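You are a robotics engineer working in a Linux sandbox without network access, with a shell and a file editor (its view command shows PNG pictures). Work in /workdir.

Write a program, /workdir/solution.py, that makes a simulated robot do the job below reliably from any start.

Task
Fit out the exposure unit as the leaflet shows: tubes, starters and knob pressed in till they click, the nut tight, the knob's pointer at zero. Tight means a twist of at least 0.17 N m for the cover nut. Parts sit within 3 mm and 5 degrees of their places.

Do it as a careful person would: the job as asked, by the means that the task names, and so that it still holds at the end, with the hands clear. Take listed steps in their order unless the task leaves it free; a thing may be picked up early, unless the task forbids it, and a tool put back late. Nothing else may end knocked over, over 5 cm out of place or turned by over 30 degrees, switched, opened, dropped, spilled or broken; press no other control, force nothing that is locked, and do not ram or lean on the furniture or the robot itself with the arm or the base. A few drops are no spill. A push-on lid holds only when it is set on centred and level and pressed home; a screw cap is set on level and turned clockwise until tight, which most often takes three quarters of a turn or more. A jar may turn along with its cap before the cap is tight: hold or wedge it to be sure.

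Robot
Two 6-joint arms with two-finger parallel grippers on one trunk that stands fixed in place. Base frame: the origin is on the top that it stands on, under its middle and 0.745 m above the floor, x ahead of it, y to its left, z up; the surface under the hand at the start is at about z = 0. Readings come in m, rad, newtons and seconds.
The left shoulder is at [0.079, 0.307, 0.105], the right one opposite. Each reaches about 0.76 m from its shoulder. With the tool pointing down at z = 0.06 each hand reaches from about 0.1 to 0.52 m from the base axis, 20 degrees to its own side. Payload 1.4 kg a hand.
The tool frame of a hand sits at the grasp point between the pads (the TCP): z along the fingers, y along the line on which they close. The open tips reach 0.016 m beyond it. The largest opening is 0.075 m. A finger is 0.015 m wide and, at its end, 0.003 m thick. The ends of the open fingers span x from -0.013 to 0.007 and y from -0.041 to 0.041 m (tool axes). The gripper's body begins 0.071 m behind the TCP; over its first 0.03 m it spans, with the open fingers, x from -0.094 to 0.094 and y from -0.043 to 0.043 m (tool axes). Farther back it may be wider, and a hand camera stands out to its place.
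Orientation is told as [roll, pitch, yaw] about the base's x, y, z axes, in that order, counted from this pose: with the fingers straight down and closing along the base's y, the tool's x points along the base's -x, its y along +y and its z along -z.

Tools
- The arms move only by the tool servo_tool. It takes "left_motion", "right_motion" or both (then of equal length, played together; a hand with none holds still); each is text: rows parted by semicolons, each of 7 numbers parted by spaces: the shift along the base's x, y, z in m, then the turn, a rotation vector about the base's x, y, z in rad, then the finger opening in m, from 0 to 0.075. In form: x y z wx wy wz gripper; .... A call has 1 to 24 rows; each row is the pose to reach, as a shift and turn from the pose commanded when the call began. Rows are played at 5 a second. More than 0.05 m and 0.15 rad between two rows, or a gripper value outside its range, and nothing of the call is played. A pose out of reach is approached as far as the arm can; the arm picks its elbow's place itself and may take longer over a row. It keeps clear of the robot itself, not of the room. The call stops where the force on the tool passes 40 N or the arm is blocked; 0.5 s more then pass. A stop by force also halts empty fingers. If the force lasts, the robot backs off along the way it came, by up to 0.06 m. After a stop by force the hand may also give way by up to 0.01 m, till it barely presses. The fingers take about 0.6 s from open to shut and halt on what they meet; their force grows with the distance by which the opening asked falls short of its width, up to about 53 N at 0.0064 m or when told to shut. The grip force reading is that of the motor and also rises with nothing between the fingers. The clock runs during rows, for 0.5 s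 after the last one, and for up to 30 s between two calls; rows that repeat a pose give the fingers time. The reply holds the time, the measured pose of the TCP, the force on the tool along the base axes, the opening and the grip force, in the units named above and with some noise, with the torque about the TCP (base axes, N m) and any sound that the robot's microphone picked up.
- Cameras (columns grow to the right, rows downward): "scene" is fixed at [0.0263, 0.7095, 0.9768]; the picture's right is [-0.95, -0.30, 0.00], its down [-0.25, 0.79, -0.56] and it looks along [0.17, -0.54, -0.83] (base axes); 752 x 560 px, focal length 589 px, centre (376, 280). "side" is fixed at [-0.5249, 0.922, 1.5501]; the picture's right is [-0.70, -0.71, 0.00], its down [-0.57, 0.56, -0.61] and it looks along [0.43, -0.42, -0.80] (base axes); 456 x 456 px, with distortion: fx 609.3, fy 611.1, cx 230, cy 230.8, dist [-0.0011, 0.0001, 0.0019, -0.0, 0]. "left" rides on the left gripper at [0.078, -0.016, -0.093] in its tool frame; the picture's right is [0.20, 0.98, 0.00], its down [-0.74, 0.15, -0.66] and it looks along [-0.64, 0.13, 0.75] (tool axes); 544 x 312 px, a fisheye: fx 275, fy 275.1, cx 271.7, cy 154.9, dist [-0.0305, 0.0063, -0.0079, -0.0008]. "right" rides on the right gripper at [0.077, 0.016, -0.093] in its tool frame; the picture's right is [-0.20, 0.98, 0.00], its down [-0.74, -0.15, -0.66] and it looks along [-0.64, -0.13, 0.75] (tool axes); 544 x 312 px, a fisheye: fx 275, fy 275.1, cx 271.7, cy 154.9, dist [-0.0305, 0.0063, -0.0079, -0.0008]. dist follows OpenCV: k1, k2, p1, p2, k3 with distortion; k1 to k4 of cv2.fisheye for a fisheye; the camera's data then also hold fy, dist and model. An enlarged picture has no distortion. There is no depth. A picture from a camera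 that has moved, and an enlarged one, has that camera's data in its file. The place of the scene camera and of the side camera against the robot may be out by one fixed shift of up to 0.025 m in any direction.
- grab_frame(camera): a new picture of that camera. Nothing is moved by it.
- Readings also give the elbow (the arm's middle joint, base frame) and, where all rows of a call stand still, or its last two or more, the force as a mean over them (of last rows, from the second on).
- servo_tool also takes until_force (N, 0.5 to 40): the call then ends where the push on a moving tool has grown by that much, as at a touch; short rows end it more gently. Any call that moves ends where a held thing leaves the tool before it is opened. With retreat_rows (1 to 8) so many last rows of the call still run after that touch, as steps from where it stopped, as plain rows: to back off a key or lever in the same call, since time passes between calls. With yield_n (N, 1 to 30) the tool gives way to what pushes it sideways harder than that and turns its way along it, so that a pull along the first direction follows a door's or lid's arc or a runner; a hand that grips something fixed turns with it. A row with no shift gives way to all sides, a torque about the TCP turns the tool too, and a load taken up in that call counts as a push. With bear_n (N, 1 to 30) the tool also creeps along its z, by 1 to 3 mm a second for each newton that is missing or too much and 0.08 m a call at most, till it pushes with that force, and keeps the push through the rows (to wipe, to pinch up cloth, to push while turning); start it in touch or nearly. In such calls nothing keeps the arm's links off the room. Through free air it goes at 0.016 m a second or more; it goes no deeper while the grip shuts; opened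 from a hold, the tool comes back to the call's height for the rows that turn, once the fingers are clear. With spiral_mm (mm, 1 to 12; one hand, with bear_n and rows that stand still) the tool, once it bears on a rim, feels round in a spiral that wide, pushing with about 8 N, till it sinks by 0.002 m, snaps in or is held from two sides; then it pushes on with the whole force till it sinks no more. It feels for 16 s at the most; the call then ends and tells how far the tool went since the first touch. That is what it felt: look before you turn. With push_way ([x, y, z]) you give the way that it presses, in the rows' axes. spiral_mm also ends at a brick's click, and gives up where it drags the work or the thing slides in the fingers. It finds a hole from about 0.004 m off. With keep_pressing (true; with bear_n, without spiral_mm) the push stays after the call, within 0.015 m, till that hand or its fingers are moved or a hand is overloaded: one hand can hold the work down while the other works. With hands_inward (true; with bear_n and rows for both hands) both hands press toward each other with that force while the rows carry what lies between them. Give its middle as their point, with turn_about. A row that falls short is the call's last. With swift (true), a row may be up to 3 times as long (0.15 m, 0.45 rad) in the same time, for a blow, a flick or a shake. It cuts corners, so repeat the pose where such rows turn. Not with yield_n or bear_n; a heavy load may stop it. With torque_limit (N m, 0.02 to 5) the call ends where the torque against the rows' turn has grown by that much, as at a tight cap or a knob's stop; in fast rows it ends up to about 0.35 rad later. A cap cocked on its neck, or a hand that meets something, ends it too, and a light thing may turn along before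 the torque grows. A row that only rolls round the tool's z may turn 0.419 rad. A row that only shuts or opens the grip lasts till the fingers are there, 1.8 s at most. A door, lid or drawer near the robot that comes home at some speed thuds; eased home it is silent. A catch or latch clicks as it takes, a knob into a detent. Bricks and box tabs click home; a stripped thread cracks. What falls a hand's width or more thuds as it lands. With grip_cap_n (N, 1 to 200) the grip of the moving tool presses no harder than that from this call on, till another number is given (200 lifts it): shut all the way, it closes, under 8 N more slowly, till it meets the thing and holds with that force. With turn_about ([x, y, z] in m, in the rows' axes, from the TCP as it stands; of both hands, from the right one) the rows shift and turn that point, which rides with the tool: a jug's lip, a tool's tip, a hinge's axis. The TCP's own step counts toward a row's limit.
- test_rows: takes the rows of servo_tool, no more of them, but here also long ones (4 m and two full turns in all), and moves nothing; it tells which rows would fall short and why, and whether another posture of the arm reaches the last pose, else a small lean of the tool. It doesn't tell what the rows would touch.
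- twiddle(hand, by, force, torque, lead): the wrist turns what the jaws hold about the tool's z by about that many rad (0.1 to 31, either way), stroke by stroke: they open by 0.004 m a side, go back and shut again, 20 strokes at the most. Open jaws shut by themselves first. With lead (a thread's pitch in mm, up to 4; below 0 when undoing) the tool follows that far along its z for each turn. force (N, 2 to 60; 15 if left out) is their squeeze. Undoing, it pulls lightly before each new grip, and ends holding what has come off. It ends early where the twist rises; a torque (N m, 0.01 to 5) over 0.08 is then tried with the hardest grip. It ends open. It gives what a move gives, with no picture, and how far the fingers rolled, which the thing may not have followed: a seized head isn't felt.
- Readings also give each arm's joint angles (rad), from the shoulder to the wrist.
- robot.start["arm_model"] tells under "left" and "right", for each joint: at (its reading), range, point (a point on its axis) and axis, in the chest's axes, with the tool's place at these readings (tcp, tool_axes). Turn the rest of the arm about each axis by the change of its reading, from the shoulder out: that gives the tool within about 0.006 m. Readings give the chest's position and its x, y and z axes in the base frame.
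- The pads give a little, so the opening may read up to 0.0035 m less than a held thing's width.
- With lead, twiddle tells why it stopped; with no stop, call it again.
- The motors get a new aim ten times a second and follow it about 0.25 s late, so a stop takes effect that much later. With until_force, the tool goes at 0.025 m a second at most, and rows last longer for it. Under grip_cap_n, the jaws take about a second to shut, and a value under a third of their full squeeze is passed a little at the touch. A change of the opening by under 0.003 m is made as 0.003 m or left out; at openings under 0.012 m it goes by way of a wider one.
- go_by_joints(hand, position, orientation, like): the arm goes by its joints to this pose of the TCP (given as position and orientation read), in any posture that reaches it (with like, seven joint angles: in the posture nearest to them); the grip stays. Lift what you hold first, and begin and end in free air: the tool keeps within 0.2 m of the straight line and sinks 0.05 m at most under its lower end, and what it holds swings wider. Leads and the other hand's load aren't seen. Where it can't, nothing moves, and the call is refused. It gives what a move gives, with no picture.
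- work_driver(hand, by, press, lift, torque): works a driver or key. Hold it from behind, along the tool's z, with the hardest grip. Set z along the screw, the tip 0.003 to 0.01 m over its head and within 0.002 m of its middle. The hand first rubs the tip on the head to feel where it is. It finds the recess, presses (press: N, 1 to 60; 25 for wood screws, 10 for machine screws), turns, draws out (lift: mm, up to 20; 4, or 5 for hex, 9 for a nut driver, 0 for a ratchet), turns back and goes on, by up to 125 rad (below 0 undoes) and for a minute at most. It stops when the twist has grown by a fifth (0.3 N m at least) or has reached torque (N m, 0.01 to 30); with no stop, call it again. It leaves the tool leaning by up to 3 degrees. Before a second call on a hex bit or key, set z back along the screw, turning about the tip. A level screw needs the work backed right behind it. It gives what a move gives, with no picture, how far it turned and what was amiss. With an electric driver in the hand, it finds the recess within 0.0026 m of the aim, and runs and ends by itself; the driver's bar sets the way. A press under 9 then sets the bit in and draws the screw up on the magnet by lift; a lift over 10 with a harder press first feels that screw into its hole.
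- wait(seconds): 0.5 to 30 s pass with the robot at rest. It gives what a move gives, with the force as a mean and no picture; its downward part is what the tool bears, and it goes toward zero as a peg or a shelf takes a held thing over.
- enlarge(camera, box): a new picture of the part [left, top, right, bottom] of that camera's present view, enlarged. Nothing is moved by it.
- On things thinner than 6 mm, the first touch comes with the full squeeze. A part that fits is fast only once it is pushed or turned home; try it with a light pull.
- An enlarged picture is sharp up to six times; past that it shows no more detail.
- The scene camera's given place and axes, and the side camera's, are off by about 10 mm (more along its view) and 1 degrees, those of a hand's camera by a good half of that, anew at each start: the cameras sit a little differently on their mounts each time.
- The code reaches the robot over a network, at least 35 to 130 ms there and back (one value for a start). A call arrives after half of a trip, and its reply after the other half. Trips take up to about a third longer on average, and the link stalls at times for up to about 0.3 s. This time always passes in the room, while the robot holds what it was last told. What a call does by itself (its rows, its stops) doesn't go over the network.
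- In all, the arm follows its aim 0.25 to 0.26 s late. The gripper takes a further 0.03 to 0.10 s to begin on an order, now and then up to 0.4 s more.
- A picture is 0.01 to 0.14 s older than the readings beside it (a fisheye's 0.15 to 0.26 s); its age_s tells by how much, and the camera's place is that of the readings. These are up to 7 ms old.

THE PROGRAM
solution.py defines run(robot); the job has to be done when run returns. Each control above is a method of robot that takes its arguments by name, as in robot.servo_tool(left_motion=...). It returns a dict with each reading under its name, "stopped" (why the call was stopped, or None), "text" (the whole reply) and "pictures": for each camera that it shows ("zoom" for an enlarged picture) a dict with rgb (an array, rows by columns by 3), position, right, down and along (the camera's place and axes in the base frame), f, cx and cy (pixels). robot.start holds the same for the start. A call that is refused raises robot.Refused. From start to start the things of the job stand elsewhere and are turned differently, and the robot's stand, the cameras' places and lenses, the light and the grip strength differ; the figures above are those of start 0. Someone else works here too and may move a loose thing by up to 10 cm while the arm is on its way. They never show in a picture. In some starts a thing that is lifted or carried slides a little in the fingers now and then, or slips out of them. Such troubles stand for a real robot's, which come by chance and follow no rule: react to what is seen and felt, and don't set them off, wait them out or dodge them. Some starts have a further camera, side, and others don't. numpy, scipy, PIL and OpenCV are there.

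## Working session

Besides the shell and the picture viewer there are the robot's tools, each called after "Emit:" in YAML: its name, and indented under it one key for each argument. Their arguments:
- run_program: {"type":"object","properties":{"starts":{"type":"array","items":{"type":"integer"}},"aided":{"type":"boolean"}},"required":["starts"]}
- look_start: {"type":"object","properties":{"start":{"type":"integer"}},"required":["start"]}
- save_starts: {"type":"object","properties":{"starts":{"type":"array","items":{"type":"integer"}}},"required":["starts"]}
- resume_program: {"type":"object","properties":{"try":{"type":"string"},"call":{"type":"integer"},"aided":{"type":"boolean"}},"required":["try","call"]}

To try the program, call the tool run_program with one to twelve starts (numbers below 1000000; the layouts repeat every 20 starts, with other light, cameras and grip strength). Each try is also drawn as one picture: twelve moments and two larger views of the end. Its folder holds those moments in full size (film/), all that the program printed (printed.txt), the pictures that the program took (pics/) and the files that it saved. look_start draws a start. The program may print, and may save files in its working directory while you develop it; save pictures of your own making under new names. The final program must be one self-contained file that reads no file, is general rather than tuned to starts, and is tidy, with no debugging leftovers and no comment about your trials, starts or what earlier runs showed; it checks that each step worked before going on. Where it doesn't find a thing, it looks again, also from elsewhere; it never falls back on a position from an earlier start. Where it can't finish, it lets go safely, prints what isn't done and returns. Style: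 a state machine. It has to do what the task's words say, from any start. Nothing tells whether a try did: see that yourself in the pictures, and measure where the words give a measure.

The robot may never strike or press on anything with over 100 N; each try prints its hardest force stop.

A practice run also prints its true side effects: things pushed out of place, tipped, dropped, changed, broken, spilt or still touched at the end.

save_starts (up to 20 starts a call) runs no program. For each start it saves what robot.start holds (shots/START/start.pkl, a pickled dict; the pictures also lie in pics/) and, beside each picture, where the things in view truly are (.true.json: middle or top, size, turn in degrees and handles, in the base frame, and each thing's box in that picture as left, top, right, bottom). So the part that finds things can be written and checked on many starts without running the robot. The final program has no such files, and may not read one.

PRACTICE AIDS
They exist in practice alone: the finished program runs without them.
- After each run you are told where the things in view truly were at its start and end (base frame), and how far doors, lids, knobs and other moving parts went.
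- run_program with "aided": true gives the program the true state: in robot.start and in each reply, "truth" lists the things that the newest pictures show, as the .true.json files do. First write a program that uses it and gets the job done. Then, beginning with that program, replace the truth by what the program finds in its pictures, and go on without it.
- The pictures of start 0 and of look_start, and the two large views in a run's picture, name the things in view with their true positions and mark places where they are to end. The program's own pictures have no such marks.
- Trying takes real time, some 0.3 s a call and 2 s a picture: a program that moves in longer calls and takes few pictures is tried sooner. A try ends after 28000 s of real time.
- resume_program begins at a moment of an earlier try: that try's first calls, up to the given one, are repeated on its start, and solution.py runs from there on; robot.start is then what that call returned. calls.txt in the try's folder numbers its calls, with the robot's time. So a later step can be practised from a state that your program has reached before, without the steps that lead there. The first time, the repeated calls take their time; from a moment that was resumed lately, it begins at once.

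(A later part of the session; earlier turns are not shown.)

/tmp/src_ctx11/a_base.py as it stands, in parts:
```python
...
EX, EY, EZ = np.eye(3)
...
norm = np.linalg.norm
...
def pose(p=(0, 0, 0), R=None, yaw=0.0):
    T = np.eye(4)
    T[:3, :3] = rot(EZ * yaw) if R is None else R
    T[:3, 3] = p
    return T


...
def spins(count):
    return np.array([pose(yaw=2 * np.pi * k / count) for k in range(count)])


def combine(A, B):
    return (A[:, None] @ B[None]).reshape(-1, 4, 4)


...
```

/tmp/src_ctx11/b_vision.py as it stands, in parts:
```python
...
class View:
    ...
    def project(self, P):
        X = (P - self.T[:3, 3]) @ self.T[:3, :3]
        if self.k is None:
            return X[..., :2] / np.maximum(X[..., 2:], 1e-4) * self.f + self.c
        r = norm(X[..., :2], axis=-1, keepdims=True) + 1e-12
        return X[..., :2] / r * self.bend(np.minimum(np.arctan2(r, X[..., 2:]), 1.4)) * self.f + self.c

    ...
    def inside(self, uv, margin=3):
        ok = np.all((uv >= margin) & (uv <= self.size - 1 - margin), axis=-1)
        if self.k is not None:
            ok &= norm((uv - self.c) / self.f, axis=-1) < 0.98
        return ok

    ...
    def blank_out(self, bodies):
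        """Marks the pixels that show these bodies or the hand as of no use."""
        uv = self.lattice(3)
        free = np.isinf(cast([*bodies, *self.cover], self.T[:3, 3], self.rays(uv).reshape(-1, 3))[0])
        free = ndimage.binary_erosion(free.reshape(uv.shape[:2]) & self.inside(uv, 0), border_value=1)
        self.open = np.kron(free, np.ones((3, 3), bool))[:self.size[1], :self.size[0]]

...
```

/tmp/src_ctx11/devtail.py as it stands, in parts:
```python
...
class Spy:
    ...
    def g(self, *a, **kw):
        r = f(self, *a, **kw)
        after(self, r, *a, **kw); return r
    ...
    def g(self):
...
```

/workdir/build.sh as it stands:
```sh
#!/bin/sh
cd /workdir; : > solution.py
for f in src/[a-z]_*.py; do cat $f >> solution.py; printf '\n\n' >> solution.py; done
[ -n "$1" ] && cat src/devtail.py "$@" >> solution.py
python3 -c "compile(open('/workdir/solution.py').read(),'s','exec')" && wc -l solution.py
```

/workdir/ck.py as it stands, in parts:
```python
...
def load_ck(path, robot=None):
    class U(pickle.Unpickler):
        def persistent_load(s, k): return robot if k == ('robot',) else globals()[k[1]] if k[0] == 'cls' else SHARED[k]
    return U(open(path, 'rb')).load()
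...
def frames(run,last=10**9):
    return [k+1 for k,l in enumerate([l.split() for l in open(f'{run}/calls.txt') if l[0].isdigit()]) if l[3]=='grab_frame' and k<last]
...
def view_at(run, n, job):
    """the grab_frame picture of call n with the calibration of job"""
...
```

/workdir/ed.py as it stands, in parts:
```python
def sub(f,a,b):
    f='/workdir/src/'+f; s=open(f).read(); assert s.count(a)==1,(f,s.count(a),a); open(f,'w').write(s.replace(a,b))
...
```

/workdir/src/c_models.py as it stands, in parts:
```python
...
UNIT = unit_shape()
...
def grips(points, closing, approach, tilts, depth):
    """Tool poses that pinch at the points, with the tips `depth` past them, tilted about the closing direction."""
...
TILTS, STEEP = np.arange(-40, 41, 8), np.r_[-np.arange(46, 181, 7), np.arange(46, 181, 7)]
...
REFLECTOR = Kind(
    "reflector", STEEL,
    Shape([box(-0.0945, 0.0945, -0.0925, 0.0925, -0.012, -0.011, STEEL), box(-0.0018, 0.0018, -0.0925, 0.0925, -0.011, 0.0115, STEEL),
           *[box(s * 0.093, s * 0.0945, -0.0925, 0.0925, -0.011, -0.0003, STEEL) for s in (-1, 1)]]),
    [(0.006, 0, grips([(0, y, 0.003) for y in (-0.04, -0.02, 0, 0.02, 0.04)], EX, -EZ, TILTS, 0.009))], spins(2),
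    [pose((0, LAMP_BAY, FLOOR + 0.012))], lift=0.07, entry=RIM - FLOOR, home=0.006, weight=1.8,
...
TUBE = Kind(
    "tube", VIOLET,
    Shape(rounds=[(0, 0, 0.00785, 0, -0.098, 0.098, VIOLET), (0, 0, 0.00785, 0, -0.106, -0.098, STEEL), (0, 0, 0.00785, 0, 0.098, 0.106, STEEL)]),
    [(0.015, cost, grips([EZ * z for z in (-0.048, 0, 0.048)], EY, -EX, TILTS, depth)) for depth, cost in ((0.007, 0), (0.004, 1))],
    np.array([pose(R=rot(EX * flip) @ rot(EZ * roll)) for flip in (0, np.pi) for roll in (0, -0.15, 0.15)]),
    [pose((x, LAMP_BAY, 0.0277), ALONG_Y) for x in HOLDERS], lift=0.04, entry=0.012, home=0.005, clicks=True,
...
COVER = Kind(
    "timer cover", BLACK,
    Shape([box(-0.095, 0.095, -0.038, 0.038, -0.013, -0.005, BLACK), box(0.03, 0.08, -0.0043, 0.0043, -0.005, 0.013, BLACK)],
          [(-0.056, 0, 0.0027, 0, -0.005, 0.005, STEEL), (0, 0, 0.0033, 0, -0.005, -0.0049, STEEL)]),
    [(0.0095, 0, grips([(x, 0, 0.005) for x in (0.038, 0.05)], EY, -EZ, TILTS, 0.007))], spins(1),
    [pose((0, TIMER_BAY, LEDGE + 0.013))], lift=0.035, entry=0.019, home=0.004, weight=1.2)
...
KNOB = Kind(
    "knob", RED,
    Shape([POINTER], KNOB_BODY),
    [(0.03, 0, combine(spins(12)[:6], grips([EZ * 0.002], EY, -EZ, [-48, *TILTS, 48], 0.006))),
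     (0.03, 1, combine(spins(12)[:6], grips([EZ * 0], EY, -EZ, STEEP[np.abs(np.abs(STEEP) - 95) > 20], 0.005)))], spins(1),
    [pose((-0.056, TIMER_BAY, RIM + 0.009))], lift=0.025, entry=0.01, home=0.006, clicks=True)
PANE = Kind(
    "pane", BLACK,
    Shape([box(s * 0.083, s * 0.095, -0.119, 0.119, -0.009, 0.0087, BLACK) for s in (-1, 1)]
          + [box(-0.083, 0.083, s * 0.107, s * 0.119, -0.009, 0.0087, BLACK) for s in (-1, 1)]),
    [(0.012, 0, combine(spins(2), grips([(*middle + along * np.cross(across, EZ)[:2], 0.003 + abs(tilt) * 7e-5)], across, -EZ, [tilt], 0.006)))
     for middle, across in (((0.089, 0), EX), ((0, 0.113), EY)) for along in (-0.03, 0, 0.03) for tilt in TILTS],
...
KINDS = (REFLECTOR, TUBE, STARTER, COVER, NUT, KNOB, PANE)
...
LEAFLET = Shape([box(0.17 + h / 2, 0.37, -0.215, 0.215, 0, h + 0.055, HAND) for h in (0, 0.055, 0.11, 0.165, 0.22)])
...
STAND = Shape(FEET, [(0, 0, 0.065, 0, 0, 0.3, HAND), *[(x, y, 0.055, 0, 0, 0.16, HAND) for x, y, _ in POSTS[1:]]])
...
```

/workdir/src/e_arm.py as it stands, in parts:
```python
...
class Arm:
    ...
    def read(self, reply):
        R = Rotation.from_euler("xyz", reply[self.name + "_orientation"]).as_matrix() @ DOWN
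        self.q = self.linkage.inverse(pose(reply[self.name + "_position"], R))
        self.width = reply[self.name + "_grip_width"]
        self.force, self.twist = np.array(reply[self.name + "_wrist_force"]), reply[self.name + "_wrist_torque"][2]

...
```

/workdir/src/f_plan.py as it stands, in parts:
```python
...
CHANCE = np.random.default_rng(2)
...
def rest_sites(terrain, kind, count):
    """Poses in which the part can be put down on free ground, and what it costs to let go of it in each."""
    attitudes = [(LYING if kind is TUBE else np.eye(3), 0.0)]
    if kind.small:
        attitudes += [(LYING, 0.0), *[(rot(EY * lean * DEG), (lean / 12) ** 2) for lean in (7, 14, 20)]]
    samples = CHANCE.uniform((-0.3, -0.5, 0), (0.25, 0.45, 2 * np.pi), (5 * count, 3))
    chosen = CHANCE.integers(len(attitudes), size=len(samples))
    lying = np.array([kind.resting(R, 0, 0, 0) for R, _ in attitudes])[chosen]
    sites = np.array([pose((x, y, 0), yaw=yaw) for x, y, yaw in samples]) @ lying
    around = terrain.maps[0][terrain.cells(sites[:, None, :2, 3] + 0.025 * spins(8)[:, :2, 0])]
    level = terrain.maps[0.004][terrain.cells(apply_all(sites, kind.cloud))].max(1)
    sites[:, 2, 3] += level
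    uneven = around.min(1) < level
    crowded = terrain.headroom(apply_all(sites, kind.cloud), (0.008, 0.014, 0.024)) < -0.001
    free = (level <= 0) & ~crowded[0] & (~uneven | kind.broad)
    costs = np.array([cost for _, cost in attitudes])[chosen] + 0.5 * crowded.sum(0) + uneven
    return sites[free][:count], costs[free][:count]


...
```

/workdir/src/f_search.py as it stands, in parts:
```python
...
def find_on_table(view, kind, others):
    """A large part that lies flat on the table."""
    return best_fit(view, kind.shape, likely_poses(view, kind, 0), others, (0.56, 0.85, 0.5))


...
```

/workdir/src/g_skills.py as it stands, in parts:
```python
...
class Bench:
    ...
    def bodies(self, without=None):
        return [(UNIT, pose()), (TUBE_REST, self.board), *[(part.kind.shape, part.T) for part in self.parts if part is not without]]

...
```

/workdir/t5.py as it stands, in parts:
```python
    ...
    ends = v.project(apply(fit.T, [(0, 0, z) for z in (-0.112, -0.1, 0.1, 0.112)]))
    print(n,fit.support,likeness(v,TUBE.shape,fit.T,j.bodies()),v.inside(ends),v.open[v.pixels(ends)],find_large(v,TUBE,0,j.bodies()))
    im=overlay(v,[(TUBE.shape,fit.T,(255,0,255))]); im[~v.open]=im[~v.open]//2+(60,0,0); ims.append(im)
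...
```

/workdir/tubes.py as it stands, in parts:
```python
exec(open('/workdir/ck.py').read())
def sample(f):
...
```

```bash
cd /workdir; cat > e_tmp.py <<'E'
from ed import *
sub('c_models.py','''     (0.03, 1, combine(spins(12)[:6], grips([EZ * 0], EY, -EZ, STEEP[np.abs(np.abs(STEEP) - 95) > 20], 0.005)))], spins(1),''','''     (0.03, 1, combine(spins(24)[:12], grips([EZ * 0], EY, -EZ, np.outer((-1, 1), (55, 62, 90, 127, 135, 143)).flat, 0.004)))], spins(1),''')
sub('f_plan.py','''    samples = CHANCE''','''    if kind is KNOB:
        attitudes = [(R @ spin[:3, :3], cost) for R, cost in attitudes + attitudes[1:2] for spin in spins(24)]
    samples = CHANCE''')
E
python3 e_tmp.py; python3 /tmp/k1.py
```

```text
0 up 1: [r cost 2.0 tilt 16->16 end-up 1.00 0.2s]
0 up -1: [r cost inf tilt 37->143 end-up 1.00 2.3s]
0 up 0: [r cost 11.2 tilt 35->48 end-up 0.99 2.2s] [r cost 0.1 tilt 16->16 end-up 1.00 0.1s]
0 up 0: [r cost 37.0 tilt 38->37 end-up 0.00 2.2s] [r cost 10.3 tilt 38->41 end-up 0.97 2.8s] [r cost 0.1 tilt 16->16 end-up 1.00 0.2s]
2 up 1: [r cost 1.2 tilt 32->32 end-up 1.00 0.2s]
2 up -1: [r cost inf tilt 45->135 end-up 1.00 3.7s]
2 up 0: [r cost 11.6 tilt 35->48 end-up 0.99 2.5s] [r cost 0.1 tilt 16->16 end-up 1.00 0.1s]
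2 up 0: [r cost 14.7 tilt 37->36 end-up 0.94 2.4s] [r cost 0.4 tilt 32->32 end-up 1.00 0.1s]
3 up 1: [r cost 1.8 tilt 16->16 end-up 1.00 0.2s]
3 up -1: [r cost 24.0 tilt 37->53 end-up 0.00 2.5s] [l cost 14.3 tilt 38->36 end-up 0.94 2.3s] [l cost 0.1 tilt 16->16 end-up 1.00 0.1s]
3 up 0: [r cost 14.2 tilt 31->49 end-up 0.97 2.3s] [l cost 0.3 tilt 8->8 end-up 1.00 0.1s]
3 up 0: [r cost 9.8 tilt 42->41 end-up 0.99 2.2s] [r cost 0.3 tilt 24->24 end-up 1.00 0.1s]
7 up 1: [r cost 0.1 tilt 16->16 end-up 1.00 0.1s]
7 up -1: [r cost 34.4 tilt 37->53 end-up 0.00 2.2s] [r cost 10.6 tilt 38->43 end-up 0.97 2.3s] [r cost 0.1 tilt 16->16 end-up 1.00 0.1s]
7 up 0: [r cost 9.8 tilt 42->43 end-up 0.99 2.5s] [r cost 0.2 tilt 24->24 end-up 1.00 0.2s]
7 up 0: [r cost 9.9 tilt 35->43 end-up 0.97 2.2s] [r cost 0.1 tilt 16->16 end-up 1.00 0.1s]
```

```bash
cd /workdir; cat > /tmp/c1.py <<'E'
exec(open('/workdir/ck.py').read())
old={}; exec(''.join(open(f).read()+'\n\n' for f in sorted(glob.glob('/tmp/src_ctx11/[a-z]_*.py'))),old)
for s in sys.argv[1:]:
    run='runs/019_start'+s; ckf=sorted(glob.glob(run+'/ck_*_choose.pkl'))[0]; last=int(ckf.split('ck_')[1][:4])
    job=load_ck(ckf)[0]; truth=list(job.parts)
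    for n in [n for n in frames(run,last) if n>30]:
        a,v=view_at(run,n,job); out=[]
        for kind in (REFLECTOR,TUBE,COVER,PANE):
            mine=[p for p in truth if p.kind is kind]; job.parts=[p for p in truth if p.kind.small]
            near=[p for p in mine if v.inside(v.project(p.T[:3,3])) and norm(p.T[:3,3]-v.T[:3,3])<0.45]
            v.blank_out([(LEAFLET, job.board), (STAND, a.base), *[(p.kind.shape,p.T) for p in job.parts],(UNIT,pose())])
            res=[]
            for f in (lambda: old['find_large'](v,old['KINDS'][KINDS.index(kind)],0,job.bodies()), lambda: find_on_table(v,kind,job.bodies())):
                t0=time.time(); g=f()
                res.append('-' if g is None else '%.0fmm/%.2f'%(1000*min(norm(g.T[:2,3]-p.T[:2,3]) for p in mine),g.shown))
            if near or res!=['-','-']: out.append('%s%s %s|%s'%(kind.name[:3],'*'*bool(near),*res))
        if out: print(s,n,*out,sep='  ',flush=True)
E
python3 /tmp/c1.py 0 1 2 3 5 8 10 11 12 13 17; ls /tmp/rp_done
```

```text
0  34  ref -|445mm/0.52  tim* 0mm/0.96|0mm/0.96
0  43  ref* -|-
0  46  ref* 1mm/0.92|0mm/0.92
0  48  ref* -|1mm/0.61  tim* 2mm/1.00|2mm/1.00
0  51  tub* 7mm/0.74|2mm/0.99
0  53  tub* -|-  pan* 1mm/0.66|1mm/0.66
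0  59  tub* 1mm/1.00|1mm/1.00
0  61  tub* -|-  pan* 0mm/0.79|0mm/0.79
1  33  tim* 1mm/1.00|1mm/1.00
1  48  ref* 0mm/0.95|0mm/0.95
1  50  ref* -|-  tim* 2mm/1.00|2mm/1.00
1  53  tub* 0mm/0.96|0mm/0.96
1  55  tub* -|-  pan* 0mm/0.86|0mm/0.86
1  61  tub* 37mm/0.88|3mm/0.95  pan* 2mm/0.56|2mm/0.56
2  33  ref* -|-  tim* -|-
2  44  ref* 0mm/0.93|0mm/0.93
2  46  ref* -|-  tim* -|-
2  50  tub* 2mm/0.97|2mm/0.97
2  52  tub* -|0mm/0.57  pan* 3mm/0.71|3mm/0.71
2  58  pan* 0mm/0.73|0mm/0.73
2  65  ref* -|-
2  69  tim* -|-
2  72  tim* -|-
2  74  tim* 1mm/0.80|1mm/0.80
3  32  ref* 2mm/0.89|2mm/0.89  tim* -|-
3  38  ref* 3mm/0.80|3mm/0.80
3  43  ref* 4mm/0.94|4mm/0.94
3  45  ref* 5mm/0.86|-  tim* 0mm/1.00|0mm/1.00
3  49  tub* 0mm/1.00|0mm/1.00
3  51  tub* -|6mm/0.55  pan* 1mm/0.87|1mm/0.87
5  33  ref* -|-  tim* -|-
5  40  ref* -|-
5  46  ref* 93mm/0.58|3mm/0.97
5  48  ref* -|-  tim* 0mm/0.97|0mm/0.97
5  52  tub* 0mm/1.00|0mm/1.00
5  54  tub* -|6mm/0.52  pan* 0mm/0.71|0mm/0.71
5  59  ref* 0mm/0.83|1mm/0.83  tim* 1mm/0.77|1mm/0.77
Still running in the background as job /tmp/bash_jobs.1000/04dbb7d97bd8 (pid 17967).
```

```bash
sleep 120; cat /tmp/bash_jobs.1000/04dbb7d97bd8/stdout | tail -n +38; kill -- -$(cat /tmp/bash_jobs.1000/04dbb7d97bd8/pid); ls /tmp/rp /tmp/rp_done; cd /workdir; cat src/devtail.py
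```

```text
5  62  pan* 0mm/0.87|0mm/0.87
8  34  ref* 3mm/1.00|3mm/1.00  tim* -|-
8  46  ref* 0mm/0.93|0mm/0.93
8  48  ref* 2mm/0.69|-  tim* 1mm/0.98|1mm/0.98
8  52  tub* 0mm/1.00|0mm/1.00
8  54  tub* -|-  pan* 1mm/0.66|1mm/0.66
8  60  pan* 1mm/0.72|1mm/0.72
10  34  tim* -|-
/tmp/rp:
019_start0
019_start1
019_start10
019_start11
019_start12
019_start13
019_start17
019_start18
019_start2
019_start3
019_start5
019_start8


# ======================= dev only
import pickle, time, traceback
from PIL import Image
np.set_printoptions(precision=4, suppress=True, linewidth=200)
LOG = open('log.txt', 'w'); STATE = dict(n=0, k=0, truth=None, t=0)
def log(*a): print('[%d]' % STATE['n'], *a, file=LOG, flush=True)
def mm(v): return '(' + ' '.join('%.1f' % (x * 1000) for x in np.ravel(v)) + ')'
def e6(v): return mm(v[:3]) + '(' + ' '.join('%.1f' % (x / DEG) for x in v[3:]) + ')'
NAMES = {'reflector': REFLECTOR, 'ultraviolet tube': TUBE, 'lamp starter': STARTER, 'timer cover': COVER, 'cover nut': NUT, 'timer knob': KNOB, 'framed pane': PANE}
class Spy:
    def __init__(s, robot): s.robot = robot; s.start = robot.start; s.Refused = robot.Refused
    def __getattr__(s, name):
        def f(**kw):
            STATE['n'] += 1
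            try: r = getattr(s.robot, name)(**kw)
            except s.robot.Refused as e: log('REFUSED', name, e); raise
            if r.get('truth'): STATE['truth'] = r['truth']
            STATE['t'] = r.get('t', STATE['t'])
            extra = [l for l in r['text'].split('\n') if l.strip() and not l.startswith(('t:', 'left_', 'right_', 'chest', 'left joints', 'right joints', 'stops so far'))]
            if name not in ('enlarge', 'grab_frame') and (extra or r.get('stopped')): log('  TEXT', name, {k: v for k, v in kw.items() if 'motion' not in k}, r.get('stopped'), extra)
            return r
        return f
def overlay(view, bodies, others=()):
    im = view.rgb.copy()
    for sh, T, col in bodies:
        o = Outline(view, sh, T, others, 4)
        for u, v in view.project(apply(T, o.P)): cv2.circle(im, (int(round(u)), int(round(v))), 0, col, -1)
    return im
_locate = locate
def locate(view, shape, T, cov, others=(), **kw):
    t0 = time.process_time(); fit = _locate(view, shape, T, cov, others, **kw)
    name = 'unit' if shape is UNIT else next((k.name.replace(' ', '') for k in KINDS if k.shape is shape), 'hand')
    STATE['k'] += 1; tag = 'f%04d_%03d_%s' % (STATE['n'], STATE['k'], name)
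    log('  fit', tag, 'sup %.2f n %d' % (fit.support, fit.points), 'moved', e6(gap(fit.T, T)), 'pri', mm(np.sqrt(np.diag(cov))[:3]), 'post', mm(np.sqrt(np.diag(fit.cov))[:3]))
    Image.fromarray(overlay(view, [(shape, fit.T, (255, 0, 255))], others)).save(tag + '.jpg', quality=88)
    return fit
_marks = put_right
def put_right(view, kind, T, others):
    T2 = _marks(view, kind, T, others)
    if not np.allclose(T, T2): log('  MARKS', kind.name, e6(gap(T2, T)))
    return T2
_home = Arm.home_in
def home_in(self, T, point, tol, **kw):
    n0 = STATE['n']; e0 = lever(point - T[:3, 3]) @ gap(T, self.tool); w = _home(self, T, point, tol, **kw)
    log('  home', self.name, e6(e0), '->', e6(lever(point - T[:3, 3]) @ gap(T, self.tool)), 'in', STATE['n'] - n0); return w
Arm.home_in = home_in
_slide = Arm.slide
def slide(self, T, *a, **kw):
    d = gap(T, self.tool)
    try: return _slide(self, T, *a, **kw)
    finally: log('  slide', self.name, e6(d), 'left', e6(gap(T, self.tool)), 'F', self.force)
Arm.slide = slide
_fingers = Arm.set_fingers
def set_fingers(self, *a, **kw):
    T = self.tool; r = _fingers(self, *a, **kw); log('  fingers', self.name, a, 'width %.4f' % self.width, r[self.name + '_grip_force'], 'moved', e6(gap(self.tool, T))); return r
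Arm.set_fingers = set_fingers
TRACE = []
_call = Arm.call
def call(self, control, **kw):
    e = dict(n=STATE['n'] + 1, name=self.name, control=control, kw=kw, aim0=self.aim.copy(), brace0=self.brace.copy(), q0=self.q.copy(), load=self.load.copy(), held=self.held and self.held.kind.name)
    r = _call(self, control, **kw); e.update(q=self.q.copy(), force=self.force, stopped=r['stopped'], text=r['text']); TRACE.append(e); return r
Arm.call = call
def true_parts(things, U):
    out = []
    for t in things:
        k = NAMES.get(t['name'])
        if not k: continue
        c = np.array(t['centre']) - U; y = np.radians(t['yaw'])
        if k is TUBE: R = rot(EZ * y) @ LYING
        elif k in (STARTER, NUT) and t['tilt'] > 45: R = rot(EZ * (y - np.pi / 2)) @ LYING
        else: R = rot(EZ * (y + np.pi / 2))
        out.append(Part(k, pose(c, R), spread((0.003, 0.003, 0.0007), (1, 1, 4)), None))
    return out
def nearest_truth(part, T, U):
    c = [t for t in STATE['truth'] or [] if NAMES.get(t['name']) is part.kind]
    if not c: return 'no truth'
    t = min(c, key=lambda t: norm(np.array(t['centre']) - U - T[:3, 3]))
    return 'truth-est %s yaw %s tilt %s' % (mm(np.array(t['centre']) - U - T[:3, 3]), t['yaw'], t['tilt'])

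def traced(cls, name, after=None):
    f = getattr(cls, name)
    def g(self, *a, **kw):
        r = f(self, *a, **kw)
        after(self, r, *a, **kw); return r
    setattr(cls, name, g)
def truth_all(): return STATE['truth'] or []
def tru(self, part, T=None):
    if 'U' not in STATE: return ''
    u = [t for t in truth_all() if t['name'] == 'exposure unit']
    if u: STATE['U'] = np.array(u[0]['centre']) * (1, 1, 0) + (0, 0, 0.009)
    return nearest_truth(part, part.T if T is None else T, STATE['U']) + (' uyaw %s' % u[0]['yaw'] if u and u[0]['yaw'] != -90 else '')
def held_off(a):
    j = STATE['job']
    if not (a.held and j.move and j.move.seat is not None): return ''
    return e6(j.offset(a, raised(j.move.end, -a.held.kind.drop)))
traced(Arm, 'grope', lambda a, r, *_: log('  GROPE', held_off(a), 'F', a.force))
traced(Arm, 'push', lambda a, r, f: log('  PUSH', f, held_off(a), 'F', a.force))
traced(Hands, 'check_hold', lambda j, r, a, *_: log('  HOLD', held_off(a), 'grip', e6(gap(inv(j.move.grip @ a.grip), pose())), tru(j, a.held, a.tool @ a.grip)))
traced(Bench, 'note', lambda j, r, a, v, k, fit: r and log(' NOTE', k.name, mm(j.parts[-1].T[:3, 3]), 'up %.2f' % j.parts[-1].T[2, 2], 'sup %.2f shown %.2f' % (fit.support, fit.shown), tru(j, j.parts[-1])))
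traced(Bench, 'scan', lambda j, r, *a, **k: r and log('  LEADS', [(k.name, mm(p)) for k, p in r]))
traced(Bench, 'look_at', lambda j, r, t, *a, **k: log(' LOOK', mm(t), r and r.name))
traced(Hands, 'run_down', lambda j, r, a, t: log('  STROKE', r, len(t), [x for x in TWISTS[-4:]]))
traced(Hands, 'pull_tight', lambda j, r, a, t: log('  PULL', r, TWISTS[-12:]))
traced(Bench, 'see_pointer', lambda j, r, a, k: log('  POINTER %.1f' % (r / DEG), tru(j, k)))
traced(Hands, 'holds_fast', lambda j, r, a: log('  FAST', r, a.force))
traced(Bench, 'sits', lambda j, r, a, p, s: log('  SITS', r, p.kind.name, tru(j, p)))
TWISTS = []
traced(Arm, 'follow', lambda a, r, *_, **k: TWISTS.append(a.twist))
def state_log(name):
    f = getattr(Job, name)
    def g(self):
        STATE['job'] = self; m = self.move
        log('STATE', name, 't %.0f cpu %.0f' % (STATE['t'], time.process_time()), *([self.part.kind.name, m.arm.name, 'cost %.1f' % m.cost, mm(m.start[:3, 3]), '->', mm(m.end[:3, 3]), 'grip', mm(m.grip[:3, 3]), 'z', (m.end @ m.grip)[:3, 2]] if name == 'fetch' else []))
        if name in ('choose', 'tighten', 'seat', 'check', 'dial', 'finish'): save_ck(self, name)
        try: r = f(self)
        except Exception as e:
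            log('TROUBLE', repr(e))
            if not isinstance(e, (Trouble, self.robot.Refused)): log(traceback.format_exc())
            raise
        finally:
            if name == 'check': log(' RESULT', self.part.kind.name, tru(self, self.part))
        return r
    setattr(Job, name, g)
for _n in ('set_up', 'survey', 'choose', 'fetch', 'shift', 'seat', 'press', 'tighten', 'dial', 'release', 'check', 'inspect', 'recover', 'take_bearings', 'finish'): state_log(_n)
SHARED = {('kind', i): k for i, k in enumerate(KINDS)}
SHARED.update({('seat', i, j): x for i, k in enumerate(KINDS) for j, x in enumerate(k.seats)})
IDS = {id(v): k for k, v in SHARED.items()}
def save_ck(job, name):
    class P(pickle.Pickler):
        def persistent_id(s, o):
            if isinstance(o, Spy): return ('robot',)
            if isinstance(o, type) and o.__name__ in ('Arm', 'Part', 'Move', 'View', 'Linkage', 'Job'): return ('cls', o.__name__)
            return IDS.get(id(o))
    for a in job.arms: a.lens.rgb = a.lens.channels = a.lens.open = None
    with open('ck_%04d_%s.pkl' % (STATE['n'], name), 'wb') as f: P(f).dump((job, name, {k: STATE[k] for k in ('n', 'k', 'U', 't') if k in STATE}))
def load_ck(path, robot):
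    class U(pickle.Unpickler):
        def persistent_load(s, k): return robot if k == ('robot',) else globals()[k[1]] if k[0] == 'cls' else SHARED[k]
    return U(open(path, 'rb')).load()
RESUME = None
def run(robot):
    import resource, glob
    spy = Spy(robot)
    if RESUME:
        t = robot.start['t']; job = None
        for path in RESUME:
            j, name, st = load_ck(path, spy)
            if job is None or abs(st['t'] - t) < abs(STATE['t'] - t): job, first = j, name; STATE.update(st)
        log('RESUMED', first, STATE['t'], t); job.run(getattr(job, first))
    else:
        th = robot.start.get('truth')
        if th: STATE['U'] = np.array([t for t in th if t['name'] == 'exposure unit'][0]['centre']) * (1, 1, 0) + (0, 0, 0.009)
        job = Job(spy); job.run(job.set_up)
    pickle.dump(TRACE, open('trace.pkl', 'wb'))
    print('calls', STATE['n'], 't %.0f cpu %.0f mem %d' % (STATE['t'], time.process_time(), resource.getrusage(0).ru_maxrss / 1000))ls: cannot access '/tmp/rp_done': No such file or directory
```

```bash
cd /workdir; pkill -f rp.py; ./build.sh /dev/null; rm -rf /tmp/src_ctx12a; cp -r src /tmp/src_ctx12a; python3 -m pyflakes solution.py 2>&1 | head; df -h /workdir /tmp | cat; du -sh runs
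```

```text
2255 solution.py
python3.13: No module named pyflakes
Filesystem      Size  Used Avail Use% Mounted on
/dev/vda        252G  7.6G   74G  10% /
/dev/vda        252G  7.6G   74G  10% /
3.9G	runs
```

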